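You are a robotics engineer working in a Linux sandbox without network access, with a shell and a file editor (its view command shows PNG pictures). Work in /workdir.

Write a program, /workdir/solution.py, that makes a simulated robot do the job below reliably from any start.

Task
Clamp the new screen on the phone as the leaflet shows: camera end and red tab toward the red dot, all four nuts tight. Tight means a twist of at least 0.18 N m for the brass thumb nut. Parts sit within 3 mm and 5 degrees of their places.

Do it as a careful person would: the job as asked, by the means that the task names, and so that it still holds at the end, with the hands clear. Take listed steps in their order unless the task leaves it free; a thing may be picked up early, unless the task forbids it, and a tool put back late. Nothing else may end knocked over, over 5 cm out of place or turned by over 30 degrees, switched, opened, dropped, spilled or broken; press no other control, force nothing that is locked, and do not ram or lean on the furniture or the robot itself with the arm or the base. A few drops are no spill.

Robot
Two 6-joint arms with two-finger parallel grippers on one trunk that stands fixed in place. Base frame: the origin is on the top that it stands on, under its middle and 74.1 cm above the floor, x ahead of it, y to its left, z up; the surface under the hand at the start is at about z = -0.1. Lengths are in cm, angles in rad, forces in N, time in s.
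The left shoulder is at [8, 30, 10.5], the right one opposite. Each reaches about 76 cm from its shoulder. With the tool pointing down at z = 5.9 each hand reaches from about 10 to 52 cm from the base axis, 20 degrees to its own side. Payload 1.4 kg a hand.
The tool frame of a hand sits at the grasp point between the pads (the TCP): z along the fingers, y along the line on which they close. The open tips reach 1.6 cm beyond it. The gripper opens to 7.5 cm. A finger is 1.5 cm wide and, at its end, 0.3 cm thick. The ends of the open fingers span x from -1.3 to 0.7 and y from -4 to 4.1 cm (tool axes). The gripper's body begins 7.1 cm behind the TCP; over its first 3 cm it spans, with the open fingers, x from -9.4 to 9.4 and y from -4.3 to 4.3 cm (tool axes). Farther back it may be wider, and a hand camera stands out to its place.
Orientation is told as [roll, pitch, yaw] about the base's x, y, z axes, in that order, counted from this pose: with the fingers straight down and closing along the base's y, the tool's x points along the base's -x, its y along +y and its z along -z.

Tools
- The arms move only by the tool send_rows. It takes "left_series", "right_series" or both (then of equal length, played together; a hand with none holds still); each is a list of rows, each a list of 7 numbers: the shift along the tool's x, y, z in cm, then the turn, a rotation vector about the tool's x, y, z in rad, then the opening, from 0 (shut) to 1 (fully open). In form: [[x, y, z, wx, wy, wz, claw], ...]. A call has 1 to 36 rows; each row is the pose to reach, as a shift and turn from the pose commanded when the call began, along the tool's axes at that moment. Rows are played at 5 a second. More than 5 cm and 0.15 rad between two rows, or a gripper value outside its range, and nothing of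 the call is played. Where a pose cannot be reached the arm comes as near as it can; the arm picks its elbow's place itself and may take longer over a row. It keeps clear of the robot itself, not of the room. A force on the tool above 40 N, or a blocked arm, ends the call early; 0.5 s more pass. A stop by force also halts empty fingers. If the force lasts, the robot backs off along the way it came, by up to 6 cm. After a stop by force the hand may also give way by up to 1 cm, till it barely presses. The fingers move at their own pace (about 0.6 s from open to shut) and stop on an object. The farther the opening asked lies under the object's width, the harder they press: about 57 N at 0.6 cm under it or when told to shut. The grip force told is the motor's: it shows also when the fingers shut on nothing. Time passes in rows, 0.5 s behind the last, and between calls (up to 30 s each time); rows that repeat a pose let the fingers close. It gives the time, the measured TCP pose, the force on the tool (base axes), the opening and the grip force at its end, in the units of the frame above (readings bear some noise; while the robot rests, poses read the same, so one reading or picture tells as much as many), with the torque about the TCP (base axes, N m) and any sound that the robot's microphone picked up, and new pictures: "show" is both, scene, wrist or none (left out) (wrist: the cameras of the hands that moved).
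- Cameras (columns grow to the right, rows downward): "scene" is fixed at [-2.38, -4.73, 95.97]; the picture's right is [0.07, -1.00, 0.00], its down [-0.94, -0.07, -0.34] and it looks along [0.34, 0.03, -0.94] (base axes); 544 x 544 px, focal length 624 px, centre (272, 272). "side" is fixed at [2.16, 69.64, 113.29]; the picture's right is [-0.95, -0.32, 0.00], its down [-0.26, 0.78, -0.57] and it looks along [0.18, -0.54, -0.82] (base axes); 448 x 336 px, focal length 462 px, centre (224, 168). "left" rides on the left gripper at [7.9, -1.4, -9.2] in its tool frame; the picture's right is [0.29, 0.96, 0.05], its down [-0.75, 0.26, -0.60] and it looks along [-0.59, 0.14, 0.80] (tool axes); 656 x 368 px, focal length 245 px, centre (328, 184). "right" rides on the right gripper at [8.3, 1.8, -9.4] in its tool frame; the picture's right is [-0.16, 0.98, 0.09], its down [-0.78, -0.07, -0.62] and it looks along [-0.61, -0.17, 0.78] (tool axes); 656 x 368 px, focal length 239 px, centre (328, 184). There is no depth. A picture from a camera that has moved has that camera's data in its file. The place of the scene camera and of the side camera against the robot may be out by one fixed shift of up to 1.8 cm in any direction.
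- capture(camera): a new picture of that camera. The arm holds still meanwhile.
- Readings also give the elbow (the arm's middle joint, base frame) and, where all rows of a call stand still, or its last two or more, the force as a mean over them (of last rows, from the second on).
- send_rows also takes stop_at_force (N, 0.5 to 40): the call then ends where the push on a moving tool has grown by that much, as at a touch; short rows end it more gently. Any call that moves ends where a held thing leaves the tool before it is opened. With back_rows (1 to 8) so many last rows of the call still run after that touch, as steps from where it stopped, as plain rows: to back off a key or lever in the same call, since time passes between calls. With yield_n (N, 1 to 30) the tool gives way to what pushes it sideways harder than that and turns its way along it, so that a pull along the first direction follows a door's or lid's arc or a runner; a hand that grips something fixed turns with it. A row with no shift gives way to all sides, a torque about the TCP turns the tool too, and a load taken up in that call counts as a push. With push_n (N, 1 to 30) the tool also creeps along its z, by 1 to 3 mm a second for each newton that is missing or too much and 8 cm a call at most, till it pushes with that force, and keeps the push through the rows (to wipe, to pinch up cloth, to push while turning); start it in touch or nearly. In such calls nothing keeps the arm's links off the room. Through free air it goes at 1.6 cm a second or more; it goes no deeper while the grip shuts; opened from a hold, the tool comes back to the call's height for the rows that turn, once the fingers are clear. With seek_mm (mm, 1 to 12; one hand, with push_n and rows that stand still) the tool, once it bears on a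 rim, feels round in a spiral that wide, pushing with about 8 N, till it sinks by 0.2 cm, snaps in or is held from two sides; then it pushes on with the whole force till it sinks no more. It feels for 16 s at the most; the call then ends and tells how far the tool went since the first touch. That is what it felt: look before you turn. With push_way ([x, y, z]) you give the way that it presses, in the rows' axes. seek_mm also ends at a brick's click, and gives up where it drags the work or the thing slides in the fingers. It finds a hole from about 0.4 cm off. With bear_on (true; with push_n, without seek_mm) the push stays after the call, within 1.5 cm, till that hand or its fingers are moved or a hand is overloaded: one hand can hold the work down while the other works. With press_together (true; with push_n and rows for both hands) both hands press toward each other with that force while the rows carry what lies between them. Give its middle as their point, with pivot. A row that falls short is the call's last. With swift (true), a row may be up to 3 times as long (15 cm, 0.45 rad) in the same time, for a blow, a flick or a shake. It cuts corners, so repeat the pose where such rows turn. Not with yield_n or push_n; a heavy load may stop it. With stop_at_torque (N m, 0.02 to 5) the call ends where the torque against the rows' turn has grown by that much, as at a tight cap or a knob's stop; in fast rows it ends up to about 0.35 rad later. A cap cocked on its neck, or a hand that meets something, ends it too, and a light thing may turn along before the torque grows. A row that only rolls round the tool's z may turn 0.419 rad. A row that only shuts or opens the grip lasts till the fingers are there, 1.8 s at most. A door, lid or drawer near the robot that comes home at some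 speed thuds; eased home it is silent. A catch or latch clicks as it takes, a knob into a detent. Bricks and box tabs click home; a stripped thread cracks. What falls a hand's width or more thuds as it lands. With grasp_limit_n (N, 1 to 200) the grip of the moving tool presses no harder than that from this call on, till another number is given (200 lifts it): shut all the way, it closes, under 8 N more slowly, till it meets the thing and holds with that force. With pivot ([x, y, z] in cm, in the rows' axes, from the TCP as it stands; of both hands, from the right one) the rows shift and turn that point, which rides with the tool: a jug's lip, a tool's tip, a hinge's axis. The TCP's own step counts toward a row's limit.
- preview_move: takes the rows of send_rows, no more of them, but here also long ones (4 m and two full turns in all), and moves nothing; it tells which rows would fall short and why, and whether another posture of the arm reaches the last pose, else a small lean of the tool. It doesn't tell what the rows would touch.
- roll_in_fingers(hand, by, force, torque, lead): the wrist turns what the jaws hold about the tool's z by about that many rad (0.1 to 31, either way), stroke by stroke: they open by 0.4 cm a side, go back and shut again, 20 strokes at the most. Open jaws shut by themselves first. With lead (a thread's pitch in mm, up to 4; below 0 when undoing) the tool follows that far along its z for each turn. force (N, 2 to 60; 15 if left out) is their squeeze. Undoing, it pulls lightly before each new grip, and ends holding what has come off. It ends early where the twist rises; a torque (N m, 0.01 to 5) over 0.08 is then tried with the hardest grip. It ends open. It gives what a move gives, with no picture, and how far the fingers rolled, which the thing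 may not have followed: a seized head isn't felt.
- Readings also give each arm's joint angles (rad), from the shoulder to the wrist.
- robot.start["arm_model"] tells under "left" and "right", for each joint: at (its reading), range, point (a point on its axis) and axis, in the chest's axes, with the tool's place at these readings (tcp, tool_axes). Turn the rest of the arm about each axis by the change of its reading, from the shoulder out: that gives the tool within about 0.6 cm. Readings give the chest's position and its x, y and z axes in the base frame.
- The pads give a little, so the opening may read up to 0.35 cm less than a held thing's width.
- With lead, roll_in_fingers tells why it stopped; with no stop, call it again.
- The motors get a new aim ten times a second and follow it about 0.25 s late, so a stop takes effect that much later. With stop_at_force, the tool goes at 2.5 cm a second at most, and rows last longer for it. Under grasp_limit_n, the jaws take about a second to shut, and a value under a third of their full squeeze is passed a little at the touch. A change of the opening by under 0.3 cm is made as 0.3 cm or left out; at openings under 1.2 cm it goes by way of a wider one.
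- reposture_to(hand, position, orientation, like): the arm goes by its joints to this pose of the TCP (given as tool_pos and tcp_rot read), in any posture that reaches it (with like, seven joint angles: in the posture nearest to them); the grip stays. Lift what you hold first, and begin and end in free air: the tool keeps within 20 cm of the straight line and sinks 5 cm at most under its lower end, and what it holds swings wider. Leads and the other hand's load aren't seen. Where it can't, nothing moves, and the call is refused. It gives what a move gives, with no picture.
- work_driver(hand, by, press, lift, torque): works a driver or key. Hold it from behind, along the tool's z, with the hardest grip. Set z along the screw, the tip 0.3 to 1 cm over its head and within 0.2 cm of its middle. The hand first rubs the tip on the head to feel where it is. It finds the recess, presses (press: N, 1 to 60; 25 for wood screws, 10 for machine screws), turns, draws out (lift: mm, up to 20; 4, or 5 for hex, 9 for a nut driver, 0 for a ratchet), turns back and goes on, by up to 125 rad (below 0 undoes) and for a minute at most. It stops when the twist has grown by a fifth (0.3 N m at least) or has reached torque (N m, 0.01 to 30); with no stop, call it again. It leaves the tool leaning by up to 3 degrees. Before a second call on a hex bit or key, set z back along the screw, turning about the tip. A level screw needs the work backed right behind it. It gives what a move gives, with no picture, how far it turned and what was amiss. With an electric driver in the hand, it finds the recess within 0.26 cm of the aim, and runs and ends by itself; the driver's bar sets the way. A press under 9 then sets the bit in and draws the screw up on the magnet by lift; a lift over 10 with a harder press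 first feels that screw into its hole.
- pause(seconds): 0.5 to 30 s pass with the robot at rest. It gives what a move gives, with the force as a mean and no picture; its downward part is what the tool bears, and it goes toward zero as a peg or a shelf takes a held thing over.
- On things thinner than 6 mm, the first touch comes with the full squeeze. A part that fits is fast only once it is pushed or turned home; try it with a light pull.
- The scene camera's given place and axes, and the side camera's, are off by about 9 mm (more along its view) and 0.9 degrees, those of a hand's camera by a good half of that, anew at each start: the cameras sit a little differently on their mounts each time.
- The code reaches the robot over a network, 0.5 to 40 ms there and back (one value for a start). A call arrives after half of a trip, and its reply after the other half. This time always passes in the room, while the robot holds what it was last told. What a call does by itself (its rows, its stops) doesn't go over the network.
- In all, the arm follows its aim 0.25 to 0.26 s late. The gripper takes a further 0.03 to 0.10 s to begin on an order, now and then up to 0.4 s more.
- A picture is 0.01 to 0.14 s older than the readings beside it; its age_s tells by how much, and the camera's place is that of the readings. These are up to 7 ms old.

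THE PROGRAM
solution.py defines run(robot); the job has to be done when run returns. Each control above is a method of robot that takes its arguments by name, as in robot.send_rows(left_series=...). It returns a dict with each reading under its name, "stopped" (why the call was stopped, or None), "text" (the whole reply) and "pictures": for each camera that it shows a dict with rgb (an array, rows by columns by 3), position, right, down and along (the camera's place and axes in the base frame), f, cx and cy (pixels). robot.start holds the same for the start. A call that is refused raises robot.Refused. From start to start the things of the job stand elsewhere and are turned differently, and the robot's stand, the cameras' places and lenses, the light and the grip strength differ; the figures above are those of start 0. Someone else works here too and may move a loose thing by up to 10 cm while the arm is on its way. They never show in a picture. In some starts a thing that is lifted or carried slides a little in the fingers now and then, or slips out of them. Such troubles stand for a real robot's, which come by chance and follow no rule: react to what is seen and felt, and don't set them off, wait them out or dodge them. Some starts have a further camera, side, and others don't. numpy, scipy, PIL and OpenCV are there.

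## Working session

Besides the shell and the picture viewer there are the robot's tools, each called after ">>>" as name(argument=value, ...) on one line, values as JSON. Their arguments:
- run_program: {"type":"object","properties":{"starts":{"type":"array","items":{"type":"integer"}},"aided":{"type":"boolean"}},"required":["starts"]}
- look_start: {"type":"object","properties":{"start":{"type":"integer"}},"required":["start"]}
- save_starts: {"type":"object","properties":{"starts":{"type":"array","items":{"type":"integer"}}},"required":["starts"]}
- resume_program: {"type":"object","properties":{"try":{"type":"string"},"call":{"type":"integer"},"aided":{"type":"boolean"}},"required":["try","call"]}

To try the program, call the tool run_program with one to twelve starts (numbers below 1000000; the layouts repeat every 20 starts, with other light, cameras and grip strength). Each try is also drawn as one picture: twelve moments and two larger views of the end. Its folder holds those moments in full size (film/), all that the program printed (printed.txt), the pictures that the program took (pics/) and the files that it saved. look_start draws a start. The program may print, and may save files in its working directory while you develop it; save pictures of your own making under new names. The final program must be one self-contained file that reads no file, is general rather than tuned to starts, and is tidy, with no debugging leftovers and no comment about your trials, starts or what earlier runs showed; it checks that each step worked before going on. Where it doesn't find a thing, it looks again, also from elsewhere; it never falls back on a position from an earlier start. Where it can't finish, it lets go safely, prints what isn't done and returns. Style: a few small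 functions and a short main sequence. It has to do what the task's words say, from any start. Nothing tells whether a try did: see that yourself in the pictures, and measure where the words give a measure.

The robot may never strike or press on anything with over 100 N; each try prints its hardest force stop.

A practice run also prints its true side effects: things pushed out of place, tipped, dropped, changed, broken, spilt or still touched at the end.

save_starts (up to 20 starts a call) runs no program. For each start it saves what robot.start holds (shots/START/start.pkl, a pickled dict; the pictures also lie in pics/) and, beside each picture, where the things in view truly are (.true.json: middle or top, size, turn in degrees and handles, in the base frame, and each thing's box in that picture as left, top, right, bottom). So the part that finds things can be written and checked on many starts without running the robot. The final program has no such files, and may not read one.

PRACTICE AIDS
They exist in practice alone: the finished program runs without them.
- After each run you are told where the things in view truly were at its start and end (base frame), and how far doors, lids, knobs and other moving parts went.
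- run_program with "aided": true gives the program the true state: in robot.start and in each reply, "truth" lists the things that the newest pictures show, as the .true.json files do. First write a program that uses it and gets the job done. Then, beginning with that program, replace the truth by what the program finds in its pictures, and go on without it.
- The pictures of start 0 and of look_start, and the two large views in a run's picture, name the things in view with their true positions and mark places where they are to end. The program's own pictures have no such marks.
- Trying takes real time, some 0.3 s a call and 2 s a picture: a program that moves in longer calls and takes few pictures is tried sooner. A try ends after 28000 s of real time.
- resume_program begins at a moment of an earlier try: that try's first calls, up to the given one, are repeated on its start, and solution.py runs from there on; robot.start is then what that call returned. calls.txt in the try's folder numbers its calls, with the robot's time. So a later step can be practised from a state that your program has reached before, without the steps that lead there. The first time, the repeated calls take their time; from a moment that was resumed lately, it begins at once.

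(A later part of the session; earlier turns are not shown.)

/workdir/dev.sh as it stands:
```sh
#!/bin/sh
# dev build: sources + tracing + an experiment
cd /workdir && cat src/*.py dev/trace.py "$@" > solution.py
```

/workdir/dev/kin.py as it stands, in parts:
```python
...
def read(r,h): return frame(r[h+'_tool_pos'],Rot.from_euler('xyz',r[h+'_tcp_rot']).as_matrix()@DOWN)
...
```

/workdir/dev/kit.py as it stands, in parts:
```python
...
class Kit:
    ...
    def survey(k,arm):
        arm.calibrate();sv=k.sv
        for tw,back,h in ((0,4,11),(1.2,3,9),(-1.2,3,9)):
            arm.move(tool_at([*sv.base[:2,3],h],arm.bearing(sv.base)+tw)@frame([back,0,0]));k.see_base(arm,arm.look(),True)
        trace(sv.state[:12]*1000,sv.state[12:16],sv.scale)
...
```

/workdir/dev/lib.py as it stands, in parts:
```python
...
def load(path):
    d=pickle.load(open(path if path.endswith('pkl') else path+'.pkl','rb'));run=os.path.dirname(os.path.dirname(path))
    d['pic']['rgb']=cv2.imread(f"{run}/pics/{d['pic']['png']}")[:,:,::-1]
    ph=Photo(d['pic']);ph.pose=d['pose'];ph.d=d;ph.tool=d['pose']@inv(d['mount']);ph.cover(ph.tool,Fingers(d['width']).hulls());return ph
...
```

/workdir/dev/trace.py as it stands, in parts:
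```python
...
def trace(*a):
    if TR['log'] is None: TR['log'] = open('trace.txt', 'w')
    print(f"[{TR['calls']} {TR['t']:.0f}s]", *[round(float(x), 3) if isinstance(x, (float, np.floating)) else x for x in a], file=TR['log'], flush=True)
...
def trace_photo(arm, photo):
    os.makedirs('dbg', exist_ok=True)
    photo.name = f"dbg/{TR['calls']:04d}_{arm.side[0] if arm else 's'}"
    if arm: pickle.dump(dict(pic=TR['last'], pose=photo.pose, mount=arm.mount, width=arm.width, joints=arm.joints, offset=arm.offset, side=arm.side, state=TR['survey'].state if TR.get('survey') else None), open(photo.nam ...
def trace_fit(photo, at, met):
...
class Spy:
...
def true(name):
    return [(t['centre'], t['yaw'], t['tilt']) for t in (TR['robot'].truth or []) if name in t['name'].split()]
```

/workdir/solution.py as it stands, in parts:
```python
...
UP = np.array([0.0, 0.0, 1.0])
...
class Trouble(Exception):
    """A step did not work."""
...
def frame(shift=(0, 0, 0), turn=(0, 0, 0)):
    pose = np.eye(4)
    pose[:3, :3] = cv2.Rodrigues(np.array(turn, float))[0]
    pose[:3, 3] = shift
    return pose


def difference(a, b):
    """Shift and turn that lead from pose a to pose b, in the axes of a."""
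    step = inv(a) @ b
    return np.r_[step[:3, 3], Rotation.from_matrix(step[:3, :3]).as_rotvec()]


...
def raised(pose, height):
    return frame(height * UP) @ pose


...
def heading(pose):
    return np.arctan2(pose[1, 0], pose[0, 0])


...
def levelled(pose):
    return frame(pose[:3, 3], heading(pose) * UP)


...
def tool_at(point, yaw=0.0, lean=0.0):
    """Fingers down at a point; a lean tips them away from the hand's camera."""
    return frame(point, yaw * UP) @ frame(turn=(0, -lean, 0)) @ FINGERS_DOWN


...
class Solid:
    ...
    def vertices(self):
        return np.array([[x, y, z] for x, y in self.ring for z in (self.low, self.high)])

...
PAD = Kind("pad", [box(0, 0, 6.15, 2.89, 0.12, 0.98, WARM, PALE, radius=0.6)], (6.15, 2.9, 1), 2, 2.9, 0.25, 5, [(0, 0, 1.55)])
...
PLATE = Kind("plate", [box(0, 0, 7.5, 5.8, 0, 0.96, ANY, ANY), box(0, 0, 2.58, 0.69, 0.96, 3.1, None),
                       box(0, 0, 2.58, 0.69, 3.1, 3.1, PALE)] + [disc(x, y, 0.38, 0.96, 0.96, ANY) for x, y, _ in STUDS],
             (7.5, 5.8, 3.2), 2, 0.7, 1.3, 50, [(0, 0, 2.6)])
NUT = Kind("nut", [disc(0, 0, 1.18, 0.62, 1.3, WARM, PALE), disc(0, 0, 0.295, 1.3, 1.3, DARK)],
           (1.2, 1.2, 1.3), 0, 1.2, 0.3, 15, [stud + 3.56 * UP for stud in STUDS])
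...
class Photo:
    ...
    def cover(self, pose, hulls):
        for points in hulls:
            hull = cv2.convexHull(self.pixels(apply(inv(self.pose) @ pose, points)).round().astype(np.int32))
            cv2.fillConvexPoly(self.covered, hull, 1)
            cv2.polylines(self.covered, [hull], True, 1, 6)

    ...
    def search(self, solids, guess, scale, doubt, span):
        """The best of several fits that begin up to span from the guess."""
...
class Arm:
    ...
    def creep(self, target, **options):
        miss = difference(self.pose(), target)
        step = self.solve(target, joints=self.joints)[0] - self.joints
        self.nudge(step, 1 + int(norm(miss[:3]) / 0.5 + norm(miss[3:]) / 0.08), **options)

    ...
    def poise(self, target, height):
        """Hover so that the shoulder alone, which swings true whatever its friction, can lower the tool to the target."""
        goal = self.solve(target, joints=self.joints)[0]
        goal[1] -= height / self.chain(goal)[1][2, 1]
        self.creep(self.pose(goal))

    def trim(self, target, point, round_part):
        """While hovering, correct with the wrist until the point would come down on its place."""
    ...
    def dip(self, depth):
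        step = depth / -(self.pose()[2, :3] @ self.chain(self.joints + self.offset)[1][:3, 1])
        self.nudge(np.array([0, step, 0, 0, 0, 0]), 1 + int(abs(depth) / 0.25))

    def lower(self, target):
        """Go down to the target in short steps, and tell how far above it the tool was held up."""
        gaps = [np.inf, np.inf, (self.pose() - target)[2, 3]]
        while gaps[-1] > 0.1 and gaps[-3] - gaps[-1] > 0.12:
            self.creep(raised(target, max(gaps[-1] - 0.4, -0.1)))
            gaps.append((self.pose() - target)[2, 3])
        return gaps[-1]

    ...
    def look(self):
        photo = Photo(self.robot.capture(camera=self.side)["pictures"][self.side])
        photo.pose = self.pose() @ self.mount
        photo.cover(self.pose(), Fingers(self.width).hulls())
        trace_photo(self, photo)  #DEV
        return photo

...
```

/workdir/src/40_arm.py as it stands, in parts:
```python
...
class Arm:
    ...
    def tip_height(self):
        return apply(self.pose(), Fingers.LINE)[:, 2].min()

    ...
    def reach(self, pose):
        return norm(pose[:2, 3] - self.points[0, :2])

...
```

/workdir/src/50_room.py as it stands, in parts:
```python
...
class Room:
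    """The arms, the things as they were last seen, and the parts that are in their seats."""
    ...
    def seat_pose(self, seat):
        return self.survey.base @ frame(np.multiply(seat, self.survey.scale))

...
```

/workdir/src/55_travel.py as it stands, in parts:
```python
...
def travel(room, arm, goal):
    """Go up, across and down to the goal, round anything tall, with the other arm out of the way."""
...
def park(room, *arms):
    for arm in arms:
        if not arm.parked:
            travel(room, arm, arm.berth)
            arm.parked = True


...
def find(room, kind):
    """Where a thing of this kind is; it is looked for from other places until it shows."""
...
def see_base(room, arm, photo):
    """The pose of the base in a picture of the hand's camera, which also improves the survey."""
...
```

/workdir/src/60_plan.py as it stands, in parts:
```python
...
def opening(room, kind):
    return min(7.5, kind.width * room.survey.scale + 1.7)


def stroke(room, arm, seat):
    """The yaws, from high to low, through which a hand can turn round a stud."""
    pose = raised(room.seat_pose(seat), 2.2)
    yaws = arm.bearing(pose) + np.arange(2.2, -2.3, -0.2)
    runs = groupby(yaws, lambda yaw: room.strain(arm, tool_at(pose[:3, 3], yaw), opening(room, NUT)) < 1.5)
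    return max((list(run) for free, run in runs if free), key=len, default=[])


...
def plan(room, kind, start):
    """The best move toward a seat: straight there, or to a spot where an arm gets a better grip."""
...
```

```bash
cd /workdir && cat > src/70_handling.py <<'EOF'
# ---------------------------------------------------------------- taking parts and putting them in

Load = namedtuple("Load", "kind pose origin")           # a held part, its pose in the tool's frame, and where it lay
SHIFTS = [np.array([x, y, 0]) for x, y in ((0, 0), (1, 0), (-1, 0), (0, 1), (0, -1))]


def see_part(room, arm, kind, guess, span):
    """The pose of a loose part, up to span from the guess."""
    doubt = [1, 1, 1, 0.02, 0.02, 0.1] if kind.ways else [1, 1, 0.15, 0.02, 0.02, 0.001]
    fit = arm.look().search(kind.solids, guess, room.survey.scale, doubt, span)
    trace("  see", kind.name, fit.share, fit.count, difference(guess, fit.pose) * MM, near(kind, guess))  #DEV
    if fit.share < 0.5:
        room.sightings[kind].pop(0)
        raise Trouble(f"the {kind.name} is not where it was")
    room.sightings[kind][0] = 1, fit.pose if kind.ways else levelled(fit.pose)
    return room.sightings[kind][0][1]


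def see_load(room, arm, photo):
    """Measure how the part sits in the fingers, and mask it in the picture."""
    kind, scale = arm.load.kind, room.survey.scale
    doubt = [0.4, 0.3, 0.3, 0.04, 0.04, 0.1] if kind.ways else [0.1, 0.1, 0.002, 0.005, 0.005, 0.001]
    fit = photo.fit(kind.solids, arm.pose() @ arm.load.pose, scale, doubt, reaches=(5, 3, 2, 2))
    if kind.ways and fit.share < 0.6:
        fit = photo.search(kind.solids, arm.pose() @ arm.load.pose, scale, doubt, 1.5)
    trace("  held", fit.share, fit.count, difference(arm.pose() @ arm.load.pose, fit.pose) * MM, arm.width / scale, near(kind, fit.pose))  #DEV
    if abs(arm.width - kind.width * scale) > 0.4 or kind.ways and fit.share < 0.4:
        raise Trouble(f"the {kind.name} is not held well")
    arm.load = arm.load._replace(pose=inv(arm.pose()) @ fit.pose)
    photo.cover(fit.pose, [solid.vertices() * scale for solid in kind.bulk])


def touch_bench(room, hold, kind, pose):
    """A small part's distance does not show well, so feel for the bench beside it. Tell the part's pose."""
    arm, scale = hold.arm, room.survey.scale
    ray = pose[:3, 3] + kind.height * scale * UP - (arm.pose() @ arm.mount)[:3, 3]
    arm.creep(raised(pose @ hold.grip, 1 - kind.tips * scale))
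    arm.lower(raised(pose @ hold.grip, -1.2 - kind.tips * scale))
    trace("  bench", arm.tip_height() - pose[2, 3], arm.tip_height() - room.survey.bench)  #DEV
    pose = frame(ray * (arm.tip_height() - pose[2, 3]) / ray[2]) @ pose
    doubt = [0.3, 0.3, 0.001] if hold.lean < 0.3 else [0.03, 0.3, 0.3]
    return levelled(arm.look().fit(kind.solids, pose, scale, doubt + [0.001] * 3, reaches=(5, 3, 2, 2)).pose)


def pick(room, kind, move):
    arm, _, grip = move.hold
    scale, pose = room.survey.scale, move.start
    top, arm.claw = (kind.height - kind.tips) * scale, opening(room, kind) / 7.5
    travel(room, arm, raised(pose @ grip, top + 3))
    pose = see_part(room, arm, kind, pose, 2.5)
    arm.creep(raised(pose @ grip, top + 0.9))
    pose = see_part(room, arm, kind, pose, 0.6)
    if not kind.ways and pose[2, 3] < room.survey.bench + 1.2:
        pose = touch_bench(room, move.hold, kind, pose)
        arm.creep(raised(pose @ grip, 0.15))
    arm.creep(pose @ grip)
    trace("  down", difference(arm.pose(), pose @ grip) * MM)  #DEV
    arm.grip(0, kind.force, 6)
    held = inv(arm.pose()) @ pose
    held[1, 3] = 0
    arm.load = Load(kind, held, room.sightings[kind].pop(0)[1])
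    arm.move(raised(arm.pose(), 3), pace=1)
    see_load(room, arm, arm.look())


def let_go(arm, gap=1.0):
    """Open the fingers a little and draw them up. Tell where the part was."""
    pose, arm.load = arm.pose() @ arm.load.pose, None
    arm.grip(arm.width + gap, rows=3)
    arm.move(raised(arm.pose(), 4), pace=1)
    return pose


def lay_down(room, arm, pose):
    kind, tool = arm.load.kind, pose @ inv(arm.load.pose)
    travel(room, arm, raised(tool, 1.8))
    gap = arm.lower(raised(tool, -1))
    trace("  laid", gap - 1)  #DEV
    room.sightings[kind].insert(0, (1, levelled(let_go(arm))))


def aim_at_seat(room, arm, seat):
    """The pose of the tool that brings its load to the entry above a seat, which is a pose in the base's frame."""
    photo, kind = arm.look(), arm.load.kind
    see_load(room, arm, photo)
    place = (room.survey.base if kind is PLATE else see_base(room, arm, photo)) @ seat      # the plate hides the base
    if not kind.ways:
        place = place @ frame(turn=heading(inv(place) @ arm.pose() @ arm.load.pose) * UP)
    trace("  off", difference(place, arm.pose() @ arm.load.pose) * MM)  #DEV
    return place @ frame(kind.entry * room.survey.scale * UP) @ inv(arm.load.pose)


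def sink(room, arm, entry):
    """Lower the load from the entry, easing it past a ledge. Tell whether it went in."""
    depth = arm.load.kind.entry * room.survey.scale - arm.load.kind.release
    target = raised(entry, -depth)
    target[:2, 3] = arm.pose()[:2, 3]
    for shift in SHIFTS:
        gap = arm.lower(target @ frame(0.25 * shift))
        trace("  sink", gap, depth)  #DEV
        if not 0.45 < gap < depth - 0.8:
            break
    return gap < max(0.5, depth - 0.8)


def put_in(room, arm, move):
    kind, seat = arm.load.kind, inv(room.survey.base) @ move.end
    seat[:3, 3] = np.multiply(move.seat, room.survey.scale)
    if kind.ways:
        seat = frame(seat[:3, 3], np.round(heading(seat) / np.pi) * np.pi * UP)
    hover = raised(room.survey.base @ seat, kind.entry * room.survey.scale + 1.6) @ inv(arm.load.pose)
    travel(room, arm, hover)
    for shift in SHIFTS:
        arm.poise(aim_at_seat(room, arm, seat), 0.7)
        entry = aim_at_seat(room, arm, seat) @ frame(0.17 * shift)
        arm.trim(entry, arm.load.pose[:3, 3], not kind.ways)
        arm.dip((arm.pose() - entry)[2, 3] + 0.35)
        trace("  DIP", difference(entry @ arm.load.pose, arm.pose() @ arm.load.pose) * MM)  #DEV
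        if start_thread(room, arm, move.seat) if kind is NUT else sink(room, arm, entry):
            return let_go(arm, 1.6 if kind is NUT else 1)
        arm.move(raised(arm.pose(), 1), hover, pace=1)
    raise Trouble(f"the {kind.name} does not go in")


def check_seated(room, arm, kind, seat, released):
    """See that the part lies in its seat; if it lies near by instead, note that."""
    photo, scale = arm.look(), room.survey.scale
    room.placed.append((kind, seat))
    place = see_base(room, arm, photo) @ frame(np.multiply(seat, scale))
    guess = raised(place, kind.release * (kind in (PAD, NUT)))
    fit = photo.fit(kind.solids, guess, scale, [0.3, 0.3, 0.2, 0.05, 0.05, 0.05] if kind.ways else [0.03, 0.03, 0.3, 0.01, 0.01, 0.001])
    trace("SEATED", kind.name, fit.share, fit.count, difference(place, fit.pose) * MM, near(kind, place))  #DEV


def bring(room, kind):
    """Take a part one move toward its seat. Tell whether it has arrived."""
    move = plan(room, kind, find(room, kind))
    arm = move.hold.arm
    if kind is PLATE and move.seat:     # it will go on unseen, so survey the base from that very pose first
        for height in (6, 3):
            travel(room, arm, raised(move.end @ move.hold.grip, height))
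            see_base(room, arm, arm.look())
    room.awkward.append(move.start @ move.hold.grip)
    pick(room, kind, move)
    room.awkward.pop()
    if move.seat:
        check_seated(room, arm, kind, move.seat, put_in(room, arm, move))
    else:
        lay_down(room, arm, move.end)
    return bool(move.seat)


EOF
cat > src/80_nuts.py <<'EOF'
# ---------------------------------------------------------------- the nuts

TIGHT = 0.3             # N m by which the twist has to rise above that of free turning


def start_thread(room, arm, seat):
    """Turn the nut while pressing it on its stud. Tell whether it then withstands a light pull."""
    yaws, nut = stroke(room, arm, seat), arm.pose() @ arm.load.pose
    middle = np.r_[nut[:2, 3], arm.pose()[2, 3] - 0.35]
    arm.move(*(tool_at(middle, yaw) for yaw in yaws[2:]))
    height = arm.pose()[2, 3]
    for lift in (0.3, 0.6):
        arm.creep(tool_at([*middle[:2], height + lift], yaws[-1]))
    trace("  THREAD", (height - middle[2] - 0.35) * 10, (arm.pose()[2, 3] - height) * 10)  #DEV
    return arm.pose()[2, 3] < height + 0.25


def see_nut(room, arm, seat, rise):
    """The seat of a nut, and how far above it the nut is."""
    photo, scale = arm.look(), room.survey.scale
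    place = see_base(room, arm, photo) @ frame(np.multiply(seat, scale))
    fit = photo.fit(NUT.solids[:1], raised(place, rise), scale, [0.02, 0.02, 0.3] + [0.001] * 3)
    trace("  NUT", fit.share, fit.count, difference(place, fit.pose)[:3] * 10, "hand", difference(arm.pose(), place)[:3] * 10, near(NUT, place))  #DEV
    return place, (fit.pose - place)[2, 3]


def turn_tight(arm, middle, yaws):
    """Turn in short steps with a firm grip. Tell whether the twist rose enough."""
    twists = []
    for yaw in yaws[1:]:
        arm.move(tool_at(middle, yaw))
        twists.append(arm.reply[arm.side + "_torque"][2])
        if twists[-1] - min(twists[-5:]) > TIGHT:
            break
        if arm.claw:
            arm.grip(0, 45, 5)
    trace("  TWISTS", twists, arm.width)  #DEV
    return twists[-1] - min(twists[-5:]) > TIGHT


def screw_down(room, seat):
    """Turn a nut down, stroke by stroke. Tell whether it is tight."""
    arm = max(room.arms, key=lambda arm: len(stroke(room, arm, seat)[:20]) - 0.1 * abs(arm.reach(room.seat_pose(seat)) - 28))
    yaws, rise, width = stroke(room, arm, seat), 0.3, opening(room, NUT)
    arm.claw = width / 7.5
    travel(room, arm, tool_at(room.seat_pose(seat)[:3, 3] + 5 * UP, yaws[0]))
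    place, rise = see_nut(room, arm, seat, rise)
    arm.creep(tool_at(place[:3, 3] + 3.9 * UP, yaws[0]))
    for _ in range(int(60 / np.ptp(yaws))):
        middle = place[:3, 3] + (1.6 + max(0.45, rise + 0.15)) * UP
        arm.creep(tool_at(middle, yaws[0]))
        trace("  centred", difference(arm.pose(), place)[:3] * 10)  #DEV
        tight = rise < 0.04 + 0.02 * np.ptp(yaws) and turn_tight(arm, middle, yaws)
        if arm.claw:
            arm.grip(0, 18, 5)
            arm.move(*(tool_at(middle, yaw) for yaw in yaws[1:]))
        trace("  turned", difference(arm.pose(), place)[:3] * 10, arm.width, arm.reply[arm.side + "_torque"][2])  #DEV
        arm.grip(width, rows=3)
        if tight:
            arm.move(raised(arm.pose(), 4), pace=1)
            return True
        arm.move(*(tool_at(middle + 0.3 * UP, yaw) for yaw in yaws[::-1]))
        place, rise = see_nut(room, arm, seat, rise)
    raise Trouble("a nut does not get tight")


EOF
cat > src/90_run.py <<'EOF'
# ---------------------------------------------------------------- the job

def recover(room):
    """Put back what is held and clear the hands away."""
    for arm in room.arms:
        if arm.load and arm.width > 0.8:
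            lay_down(room, arm, arm.load.origin)
        arm.load = None
        if not arm.claw:
            arm.grip(arm.width + 1.6, rows=3)
    park(room, *room.arms)


def persist(room, step, *arguments):
    """Repeat a step until it has worked, clearing up after each trouble."""
    trouble = None
    for _ in range(8):
        try:
            if trouble:
                recover(room)
            trouble = None
            trace("=====", step.__name__, *[getattr(a, "name", a) for a in arguments])  #DEV
            if step(room, *arguments):
                return
        except (Trouble, room.robot.Refused) as error:
            trouble = error
            trace("TROUBLE", error)  #DEV
            print(f"Trying again: {error}.")
    raise Trouble(trouble or "no way was found")


def run(robot):
    robot = Spy(robot)  #DEV
    room = Room(robot)
    try:
        persist(room, get_bearings)
        for kind in PARTS:
            for _ in kind.seats:
                persist(room, bring, kind)
        for seat in 2 * NUT.seats:
            persist(room, screw_down, seat)
        print("The screen is clamped and all four nuts are tight.")
    except Trouble as trouble:
        print(f"Not done: {trouble}.")
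    recover(room)
EOF
cat >> dev/trace.py <<'EOF'
MM = np.array([10, 10, 10, 1e3, 1e3, 1e3])
def near(kind, pose):
    return sorted(true(kind.name), key=lambda t: norm(t[0] - pose[:3, 3]))[:1]
EOF
sed -i 's/    if arm: pickle.dump/    if not arm: pickle.dump(dict(pic=TR["last"], pose=photo.pose, covered=np.packbits(photo.covered)), open(photo.name + ".pkl", "wb"))\n    if arm: pickle.dump/' dev/trace.py
grep -h "turn\|TURN" runs/02[1-4]*/trace.txt | tail -12 | cut -c1-220; ./dev.sh; python3 -c "exec(open('solution.py').read())"; wc solution.py
```

```text
 1249  8254 64947 solution.py
```

```bash
cd /workdir && tail -4 runs/023_start0/trace.txt | cut -c1-260; grep -h TURN runs/017_start0/trace.txt | tail -3 | cut -c1-260
```

```text
[29 515s]   mv r [23.88 -2.09  7.39] lag [-15  34  -5 -46  -3  20] F [-3.5, -4.1, 2.6] w 0.0 26.1 
[30 515s]  [ 6.72 -1.54 27.49] -107.6 ([24.8, 5.1, 2.5], -131.0) ([25.0, -1.2, 5.1], 64.0, 0) [-3.5, -4.1, 2.6] 0.08 [34. 20.] 0.0 26.1  
[31 516s]   mv r [23.81 -2.06  7.38] lag [-17  38   1 -41   7  19] F [-4.6, -5.5, 4.0] w 0.0 26.4 
[32 516s]  [ 6.95 -2.28 27.35] -116.2 ([24.8, 5.1, 2.5], -131.0) ([25.0, -1.2, 5.1], 64.0, 0) [-4.6, -5.5, 4.0] 0.07 [38. 19.] 0.0 26.4  
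[392 473s] TURN 11 [ 0.98 -0.12 10.81] [([24.8, 5.1, 2.5], -131.0, 0)] [([25.0, -1.2, 5.1], -91.0, 0)] [0.5, -0.1, 1.0] [0.06, -0.02, 0.27] 0.03 2.21
[394 475s] TURN 11 [ 4.59  1.19 10.77] [([24.8, 5.1, 2.5], -131.0, 0)] [([25.0, -1.2, 5.1], -91.0, 0)] [4.3, 4.4, 0.7] [0.05, 0.02, 0.07] 0.401 2.14
[396 476s] TURN 11 [ 6.68  0.04 10.16] [([24.8, 5.1, 2.5], -131.0, 0)] [([25.0, -1.2, 5.1], -91.0, 0)] [4.5, 3.2, 1.4] [0.03, 0.01, 0.23] 0.743 2.14
```

>>> run_program(starts=[4,13,0,9], aided=true)

```text
start 4: the program ran to its end; ended at 1815 s after 1009 calls; force stops 0; side effects: none; picture: runs/026_start4/film.png
truly, at the start (base frame, cm): press base middle [18.8, 11.7, 1.9], turned 155.0 degrees; screenless phone middle [26.7, 25.3, 1.0], turned 172.0 degrees; red-tabbed screen middle [27.3, 34.0, 0.8], turned 164.0 degrees; orange press pad middle [36.6, 28.0, -0.3], turned -92.0 degrees; press plate middle [40.6, 6.9, 0.7], turned -93.0 degrees; white stop sleeve middle [32.8, -0.5, 0.4], turned -89.0 degrees; white stop sleeve middle [15.4, -8.2, 0.4], turned 61.0 degrees; white stop sleeve middle [28.5, -9.2, 0.4], turned -157.0 degrees; white stop sleeve middle [22.3, -10.5, 0.4], turned 89.0 degrees; brass thumb nut middle [30.2, -16.6, -0.2], turned -91.0 degrees; brass thumb nut middle [38.5, -5.9, -0.2], turned 18.0 degrees; brass thumb nut middle [27.2, -4.9, -0.2], turned 44.0 degrees; brass thumb nut middle [33.8, -11.7, -0.2], turned 31.0 degrees; green button middle [35.7, 45.5, -0.3], turned -91.0 degrees; torch block middle [36.4, 50.6, 0.0], turned 144.0 degrees; corner guard middle [24.1, 47.4, 0.2], turned -92.0 degrees
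truly, at the end (base frame, cm): press base middle [18.8, 11.6, 1.9], turned 155.0 degrees; screenless phone middle [18.8, 11.6, 1.4], turned 155.0 degrees; red-tabbed screen middle [18.8, 11.6, 1.8], turned 155.0 degrees; orange press pad middle [18.8, 11.6, 2.4], turned 155.0 degrees; press plate middle [18.8, 11.6, 4.4], turned -24.0 degrees; white stop sleeve middle [16.3, 17.4, 1.7], turned 135.0 degrees; white stop sleeve middle [24.9, 13.5, 1.7], turned 154.0 degrees; white stop sleeve middle [12.9, 9.6, 1.7], turned 155.0 degrees; white stop sleeve middle [21.2, 5.7, 1.7], turned 38.0 degrees; brass thumb nut middle [21.3, 5.8, 4.4], turned -139.0 degrees; brass thumb nut middle [12.8, 9.7, 4.4], turned -9.0 degrees; brass thumb nut middle [24.8, 13.6, 4.4], turned 177.0 degrees; brass thumb nut middle [16.4, 17.4, 4.4], turned -100.0 degrees; corner guard middle [24.1, 47.4, 0.2], turned -92.0 degrees; charge gauge middle [27.9, 51.4, 0.5], turned -93.0 degrees; corner guard middle [16.5, 57.0, 0.2], turned -75.0 degrees
Trying again: the left arm was stopped (stopped in row 13 (left hand): the held thing left the tool; the commanded pose is now the measured one).
The screen is clamped and all four nuts are tight.

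start 13: the program ran to its end; ended at 136 s after 82 calls; force stops 0; side effects: none; picture: runs/026_start13/film.png
truly, at the start (base frame, cm): press base middle [19.8, -4.0, 2.0], turned -174.0 degrees; screenless phone middle [19.0, 22.7, 1.1], turned -162.0 degrees; red-tabbed screen middle [20.9, 31.5, 0.9], turned -173.0 degrees; orange press pad middle [31.1, 26.5, -0.3], turned -91.0 degrees; press plate middle [37.2, 9.6, 0.8], turned -87.0 degrees; white stop sleeve middle [33.8, -22.6, 0.5], turned 49.0 degrees; white stop sleeve middle [40.2, -16.7, 0.5], turned 117.0 degrees; white stop sleeve middle [20.5, -26.1, 0.5], turned -65.0 degrees; white stop sleeve middle [40.0, -10.9, 0.5], turned -45.0 degrees; brass thumb nut middle [11.5, -19.3, -0.1], turned 36.0 degrees; brass thumb nut middle [24.1, -20.3, -0.1], turned -178.0 degrees; brass thumb nut middle [32.9, -12.3, -0.1], turned -55.0 degrees; brass thumb nut middle [16.6, -25.5, -0.1], turned 170.0 degrees; green button middle [32.4, 52.8, -0.3], turned -32.0 degrees; screen press leaflet middle [54.8, 5.4, 11.8], turned -86.0 degrees; lamp lens middle [39.7, 61.5, -0.2], turned -85.0 degrees
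truly, at the end (base frame, cm): press base middle [19.8, -4.0, 2.0], turned -174.0 degrees; screenless phone middle [19.8, -3.9, 1.5], turned -174.0 degrees; red-tabbed screen middle [20.9, 31.5, 0.9], turned -173.0 degrees; orange press pad middle [31.1, 26.5, -0.3], turned -91.0 degrees; press plate middle [37.2, 9.6, 0.8], turned -87.0 degrees; white stop sleeve middle [33.8, -22.6, 0.5], turned 49.0 degrees; white stop sleeve middle [40.2, -16.7, 0.5], turned 117.0 degrees; white stop sleeve middle [20.5, -26.1, 0.5], turned -65.0 degrees; white stop sleeve middle [40.0, -10.9, 0.5], turned -45.0 degrees; brass thumb nut middle [11.5, -19.3, -0.1], turned 36.0 degrees; brass thumb nut middle [24.1, -20.3, -0.1], turned -178.0 degrees; brass thumb nut middle [32.9, -12.3, -0.1], turned -55.0 degrees; brass thumb nut middle [16.6, -25.5, -0.1], turned 170.0 degrees; charge gauge middle [20.7, 46.9, 0.7], turned -87.0 degrees; red fuse middle [20.4, 52.7, 0.7], turned -87.0 degrees; torch block middle [24.1, 51.1, 0.0], turned 162.0 degrees
Trying again: the screen is not where it was.
Trying again: the screen is not where it was.
Trying again: the screen is not where it was.
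Trying again: the screen is not where it was.
Trying again: the screen is not where it was.
Trying again: the screen is not where it was.
Trying again: the screen is not where it was.
Trying again: the screen is not where it was.
Not done: the screen is not where it was.

start 0: the program ran to its end; ended at 4548 s after 2221 calls; force stops 0; side effects: none; picture: runs/026_start0/film.png
truly, at the start (base frame, cm): press base middle [24.8, 5.1, 2.5], turned -131.0 degrees; screenless phone middle [24.7, 23.9, 1.7], turned -179.0 degrees; red-tabbed screen middle [22.8, 32.3, 1.5], turned -166.0 degrees; orange press pad middle [42.3, 21.8, 0.3], turned -59.0 degrees; press plate middle [43.1, 4.3, 1.3], turned -94.0 degrees; white stop sleeve middle [19.5, -18.3, 1.1], turned 99.0 degrees; white stop sleeve middle [36.3, -24.1, 1.1], turned 125.0 degrees; white stop sleeve middle [27.9, -14.1, 1.1], turned -25.0 degrees; white stop sleeve middle [49.7, -13.3, 1.1], turned 177.0 degrees; brass thumb nut middle [36.5, -11.2, 0.5], turned 141.0 degrees; brass thumb nut middle [44.7, -13.9, 0.5], turned 37.0 degrees; brass thumb nut middle [61.8, -15.3, 0.5], turned 41.0 degrees; brass thumb nut middle [44.7, -9.6, 0.5], turned 28.0 degrees; screen press leaflet middle [60.7, 11.3, 12.9], turned -77.0 degrees; lamp lens middle [35.3, 64.7, 0.4], turned -79.0 degrees
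truly, at the end (base frame, cm): press base middle [24.6, 5.2, 2.5], turned -131.0 degrees; screenless phone middle [24.6, 5.2, 2.0], turned -131.0 degrees; red-tabbed screen middle [24.7, 5.2, 2.5], turned -131.0 degrees; orange press pad middle [24.7, 5.1, 3.1], turned -132.0 degrees; press plate middle [24.7, 5.2, 5.0], turned -131.0 degrees; white stop sleeve middle [24.4, 11.5, 2.3], turned 58.0 degrees; white stop sleeve middle [18.5, 4.5, 2.4], turned 89.0 degrees; white stop sleeve middle [24.8, -1.1, 2.4], turned 70.0 degrees; white stop sleeve middle [30.9, 5.8, 2.3], turned -137.0 degrees; brass thumb nut middle [24.8, -1.1, 5.1], turned 44.0 degrees; brass thumb nut middle [24.5, 11.5, 5.1], turned 111.0 degrees; brass thumb nut middle [30.9, 5.9, 5.1], turned -162.0 degrees; brass thumb nut middle [14.0, -1.8, 0.5], turned -46.0 degrees; corner guard middle [16.4, 49.5, 0.9], turned -50.0 degrees; corner guard middle [8.4, 47.3, 0.9], turned -50.0 degrees
Trying again: the sleeve is not where it was.
Trying again: the nut is not where it was.
Trying again: the nut is not where it was.
Trying again: the right arm was stopped (stopped in row 25 (right hand): the held thing left the tool; the commanded pose is now the measured one).
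Trying again: the left arm was stopped (stopped in row 12 (left hand): the held thing left the tool; the commanded pose is now the measured one).
Trying again: a nut does not get tight.
Trying again: a nut does not get tight.
Trying again: a nut does not get tight.
Trying again: a nut does not get tight.
Trying again: a nut does not get tight.
Trying again: a nut does not get tight.
Trying again: a nut does not get tight.
Trying again: a nut does not get tight.
Not done: a nut does not get tight.

start 9: the program ran to its end; ended at 1586 s after 887 calls; force stops 0; side effects: none; picture: runs/026_start9/film.png
truly, at the start (base frame, cm): press base middle [26.0, 14.0, 2.8], turned -78.0 degrees; screenless phone middle [22.3, 32.7, 1.6], turned -161.0 degrees; red-tabbed screen middle [18.7, 42.5, 1.4], turned -175.0 degrees; orange press pad middle [33.4, 43.1, 0.3], turned -90.0 degrees; press plate middle [40.4, 18.9, 1.5], turned -78.0 degrees; white stop sleeve middle [14.3, -9.5, 1.2], turned 15.0 degrees; white stop sleeve middle [43.5, 3.3, 1.2], turned 138.0 degrees; white stop sleeve middle [32.4, -14.5, 1.2], turned -86.0 degrees; white stop sleeve middle [14.5, 0.7, 1.2], turned -175.0 degrees; brass thumb nut middle [11.0, 16.0, 0.5], turned 170.0 degrees; brass thumb nut middle [10.2, -14.3, 0.5], turned -98.0 degrees; brass thumb nut middle [35.6, -0.8, 0.5], turned -41.0 degrees; brass thumb nut middle [28.3, -10.9, 0.5], turned -176.0 degrees; screen press leaflet middle [57.2, 22.5, 13.0], turned -78.0 degrees; green button middle [22.1, 59.8, 0.3], turned -31.0 degrees; charge gauge middle [17.1, 57.7, 1.1], turned -78.0 degrees
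truly, at the end (base frame, cm): press base middle [26.0, 14.0, 2.8], turned -78.0 degrees; screenless phone middle [25.9, 14.0, 2.3], turned -78.0 degrees; red-tabbed screen middle [25.9, 14.0, 2.8], turned -78.0 degrees; orange press pad middle [25.9, 14.0, 3.5], turned -78.0 degrees; press plate middle [25.9, 14.1, 5.7], turned -78.0 degrees; white stop sleeve middle [31.9, 9.8, 2.6], turned -36.0 degrees; white stop sleeve middle [29.6, 20.2, 2.6], turned 169.0 degrees; white stop sleeve middle [22.2, 7.8, 2.6], turned 36.0 degrees; white stop sleeve middle [20.0, 18.2, 2.6], turned -82.0 degrees; brass thumb nut middle [29.6, 20.2, 5.8], turned -20.0 degrees; brass thumb nut middle [22.3, 7.8, 5.8], turned -24.0 degrees; brass thumb nut middle [20.0, 18.2, 5.8], turned 48.0 degrees; brass thumb nut middle [31.9, 9.8, 5.8], turned -144.0 degrees; charge gauge middle [17.1, 57.7, 1.1], turned -78.0 degrees; green button middle [22.1, 59.8, 0.3], turned -31.0 degrees; torch block middle [25.9, 65.0, 0.6], turned -166.0 degrees
Trying again: the left arm was stopped (out of reach).
The screen is clamped and all four nuts are tight.
```

```bash
cd /workdir
cat > tr.sh <<'EOF'
#!/bin/sh
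# tr.sh RUN PATTERN [width]: grep a trace
grep -hE "$2" /workdir/runs/$1*/trace.txt | sed -E 's/ +/ /g; s/\[ /[/g' | cut -c1-${3:-190}
EOF
chmod +x tr.sh; ./tr.sh 026_start4 'scale|survey \[|SEATED|THREAD|TWISTS|TROUBLE|detour'; ./tr.sh 026_start9 'scale|SEATED|THREAD|TWISTS|TROUBLE|STOP|detour' 260
```

```text
[0 0s] detour -1.358 2.7 [array([33.99, 29.4 , 10.55])]
[5 6s] scale 0.927 [18.25 11. 1. ]
[20 40s] survey [16.06 -12.21 14.36 15.54 31.42 19.09 -27.25 23.69 3.64 73.71 0.51 -6.43] [18.14 11.84 0.45 2.67] 0.926 [-0.72 1.31 -0.59] [([18.8, 11.7, 1.9], 155.0, 0)]
[48 76s] SEATED phone 0.968 370 [0.41 -0.26 1.85 -0.59 -2.67 0.36] [([18.8, 11.7, 1.4], 155.0, 0)]
[59 91s] TROUBLE the left arm was stopped (stopped in row 13 (left hand): the held thing left the tool; the commanded pose is now the measured one)
[89 128s] SEATED screen 0.797 122 [0.33 -0.11 -0.12 -7.82 6.31 0.64] [([18.8, 11.7, 1.8], 155.0, 0)]
[108 155s] SEATED pad 0.798 169 [1.36 -0.32 0.61 -5.93 2.88 -3.15] [([18.7, 11.8, 2.4], 155.0, 0)]
[141 192s] SEATED sleeve 0.559 64 [0.02 0.23 0.66 -5.06 1.8 -0. ] [([21.2, 5.8, 1.7], 38.0, 0)]
[178 239s] SEATED sleeve 0.309 36 [0.16 -0. -0.56 -0.06 4.83 -0. ] [([24.8, 13.6, 1.7], 149.0, 0)]
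[212 278s] SEATED sleeve 0.642 70 [-0.04 -0.1 1.54 -0.42 1.96 -0. ] [([12.8, 9.8, 1.7], 154.0, 0)]
[245 321s] SEATED sleeve 0.532 59 [-0.02 -0.01 1.07 0.74 -0.7 0. ] [([16.4, 17.5, 1.7], 134.0, 0)]
[272 354s] SEATED plate 0.691 234 [0.8 -1.06 0.17 0.35 -1.84 0.08] [([18.8, 11.8, 4.4], -25.0, 0)]
[305 401s] THREAD -2.535 0.064
[308 403s] SEATED nut 0.814 61 [-0.09 -0.16 5.6 2.65 -1.17 0. ] [([21.2, 5.8, 5.1], -157.0, 0)]
[339 445s] THREAD -2.62 -0.169
[342 448s] SEATED nut 0.772 57 [0.02 -0.04 7.14 0.47 0.41 0. ] [([12.8, 9.7, 5.1], -54.0, 0)]
[370 507s] THREAD 0.775 -0.335
[373 509s] SEATED nut 0.757 57 [-0.14 0.09 5.22 -0.15 -3.02 -0. ] [([16.4, 17.5, 5.0], 25.0, 0)]
[399 549s] THREAD 0.666 5.326
[409 575s] THREAD -0.079 -0.423
[412 578s] SEATED nut 0.751 57 [-0.11 -0.05 5.94 1.92 -1.64 0. ] [([24.9, 13.6, 5.0], -43.0, 0)]
[485 751s] TWISTS [0.05, 0.04, 0.1, 0.11, 0.07, 0.09, 0.1, 0.08, 0.07, 0.09, 0.12, 0.08, 0.08, 0.07, 0.08, 0.05, 0.07, 0.09, 0.09, 0.08] 2.09
[511 789s] TWISTS [0.08, 0.06, 0.08, 0.09, 0.06, 0.06, 0.05, 0.05, 0.1, 0.08, 0.1, 0.11, 0.09, 0.04, 0.09, 0.06, 0.08, 0.07, 0.09, 0.06] 2.09
[537 826s] TWISTS [0.06, 0.06, 0.09, 0.08, 0.08, 0.08, 0.09, 0.06, 0.07, 0.09, 0.1, 0.07, 0.06, 0.08, 0.08, 0.11, 0.07, 0.07, 0.07, 0.08] 2.09
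[563 863s] TWISTS [0.07, 0.07, 0.09, 0.08, 0.1, 0.09, 0.07, 0.05, 0.08, 0.08, 0.07, 0.09, 0.08, 0.1, 0.07, 0.11, 0.1, 0.05, 0.05, 0.05] 2.09
[587 898s] TWISTS [0.02, 0.07, 0.07, 0.11, 0.03, 0.08, 0.09, 0.1, 0.07, 0.08, 0.08, 0.08, 0.07, 0.07, 0.07, 0.14, 0.27, 0.41] 2.09
[687 1146s] TWISTS [0.05, 0.07, 0.09, 0.11, 0.08, 0.1, 0.1, 0.03, 0.1, 0.09, 0.1, 0.08, 0.1, 0.05, 0.07, 0.06, 0.08, 0.06, 0.11, 0.09] 2.09
[698 1166s] TWISTS [0.07, 0.09, 0.15, 0.27, 0.42] 2.13
[789 1380s] TWISTS [0.06, 0.09, 0.08, 0.08, 0.07, 0.11, 0.05, 0.12, 0.1, 0.08, 0.06, 0.11, 0.08, 0.06, 0.09, 0.11, 0.1, 0.08, 0.1, 0.06] 2.09
[815 1418s] TWISTS [0.07, 0.09, 0.05, 0.11, 0.06, 0.11, 0.06, 0.08, 0.06, 0.06, 0.11, 0.09, 0.09, 0.07, 0.08, 0.1, 0.06, 0.13, 0.11, 0.1] 2.05
[841 1456s] TWISTS [0.0, 0.07, 0.07, 0.06, 0.09, 0.12, 0.09, 0.09, 0.1, 0.08, 0.07, 0.1, 0.1, 0.1, 0.08, 0.1, 0.08, 0.08, 0.06, 0.08] 2.09
[851 1474s] TWISTS [0.07, 0.24, 0.37, 0.51] 2.17
[944 1706s] TWISTS [0.07, 0.09, 0.06, 0.08, 0.08, 0.05, 0.07, 0.08, 0.05, 0.07, 0.08, 0.09, 0.07, 0.06, 0.05, 0.09, 0.1, 0.08, 0.05, 0.1, 0.02, 0.07] 2.09
[959 1731s] TWISTS [0.08, 0.07, 0.04, 0.09, 0.09, 0.18, 0.19, 0.21, 0.41] 2.05
[969 1746s] TWISTS [0.04, 0.29, 0.53] 2.05
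[978 1758s] TWISTS [0.05, 0.51] 2.17
[997 1796s] TWISTS [0.05, 0.14, 0.26, 0.59] 2.09
[1006 1809s] TWISTS [0.02, 0.51] 2.09
[0 0s] detour -1.357 2.7 [array([33.99, 29.4 , 10.55])]
[5 6s] scale 1.084 [29. 16.25 1. ]
[70 112s] SEATED phone 0.951 368 [-1.24 -0.58 1.87 -1.92 0.92 1.43] [([26.0, 14.0, 2.3], -78.0, 0)]
[113 176s] SEATED screen 0.539 101 [-1.24 0.52 0.98 -6.48 -6.99 -3.29] [([26.0, 14.0, 2.8], -78.0, 0)]
[135 202s] SEATED pad 0.657 128 [-0.88 -0.65 0.95 1.9 1.36 -6.71] [([25.9, 14.0, 3.5], -79.0, 0)]
[170 247s] SEATED sleeve 0.53 49 [0.11 -0.15 0.41 3.25 2.29 -0. ] [([22.2, 7.8, 2.6], 36.0, 0)]
[211 298s] SEATED sleeve 0.145 17 [-0.04 0.04 2.34 -1.06 -1.22 0. ] [([29.7, 20.3, 5.4], 168.0, 1)]
[244 335s] SEATED sleeve 0.388 39 [0.07 0.14 0.04 -4.65 1.63 0. ] [([31.9, 9.7, 2.6], -36.0, 0)]
[291 386s] SEATED sleeve 0.639 63 [-0.42 -0.28 -1.09 8.03 -4.84 -0. ] [([20.0, 18.2, 2.6], -82.0, 0)]
[321 418s] SEATED plate 0.874 199 [-0.73 -0.37 0.16 0.13 -0.49 -1.74] [([26.0, 14.1, 5.7], -78.0, 0)]
[351 459s] THREAD -0.779 -0.027
[354 462s] SEATED nut 0.681 53 [0.89 0.41 9.47 -5.77 8.5 0. ] [([20.1, 18.2, 6.4], -132.0, 0)]
[387 517s] THREAD -1.859 0.005
[390 520s] SEATED nut 0.717 55 [-0.1 0.21 6.51 -2.43 -3.03 -0. ] [([22.3, 7.7, 6.4], 154.0, 0)]
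[393 528s] STOP t: 527.5
[394 528s] TROUBLE the left arm was stopped (out of reach)
[421 568s] THREAD -0.235 -0.27
[424 571s] SEATED nut 0.902 64 [0.42 0.28 7.18 -5.31 3.92 0. ] [([31.9, 9.8, 6.4], 34.0, 0)]
[454 616s] THREAD -0.043 -0.087
[457 619s] SEATED nut 0.807 58 [0.56 0.58 7.39 -8.62 4.53 -0. ] [([29.7, 20.2, 6.4], 154.0, 0)]
[530 790s] TWISTS [0.05, 0.06, 0.09, 0.09, 0.09, 0.11, 0.07, 0.04, 0.06, 0.03, 0.04, 0.08, 0.07, 0.08, 0.09, 0.06, 0.06, 0.07, 0.07, 0.11] 2.39
[556 828s] TWISTS [0.02, 0.08, 0.08, 0.05, 0.1, 0.08, 0.07, 0.04, 0.13, 0.1, 0.07, 0.05, 0.08, 0.08, 0.05, 0.09, 0.1, 0.09, 0.06, 0.12] 2.47
[577 860s] TWISTS [0.06, 0.09, 0.07, 0.04, 0.07, 0.1, 0.07, 0.07, 0.08, 0.07, 0.08, 0.09, 0.24, 0.37, 0.53] 2.54
[661 1066s] TWISTS [0.03, 0.07, 0.06, 0.09, 0.12, 0.07, 0.09, 0.08, 0.12, 0.1, 0.06, 0.06, 0.07, 0.08, 0.09, 0.05, 0.05, 0.07, 0.12, 0.07, 0.04] 2.5
[680 1096s] TWISTS [0.01, 0.1, 0.09, 0.05, 0.07, 0.09, 0.08, 0.06, 0.08, 0.19, 0.08, 0.31, 0.5] 2.38
[767 1312s] TWISTS [0.07, 0.09, 0.05, 0.05, 0.06, 0.07, 0.05, 0.05, 0.05, 0.06, 0.08, 0.06, 0.07, 0.11, 0.36, 0.52] 2.39
[848 1532s] TWISTS [0.04, 0.58] 2.43
[857 1544s] TWISTS [0.08, 0.62] 2.39
[866 1556s] TWISTS [0.02, 0.69] 2.41
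[875 1568s] TWISTS [0.0, 0.48] 2.56
[884 1580s] TWISTS [0.07, 0.61] 2.39
```

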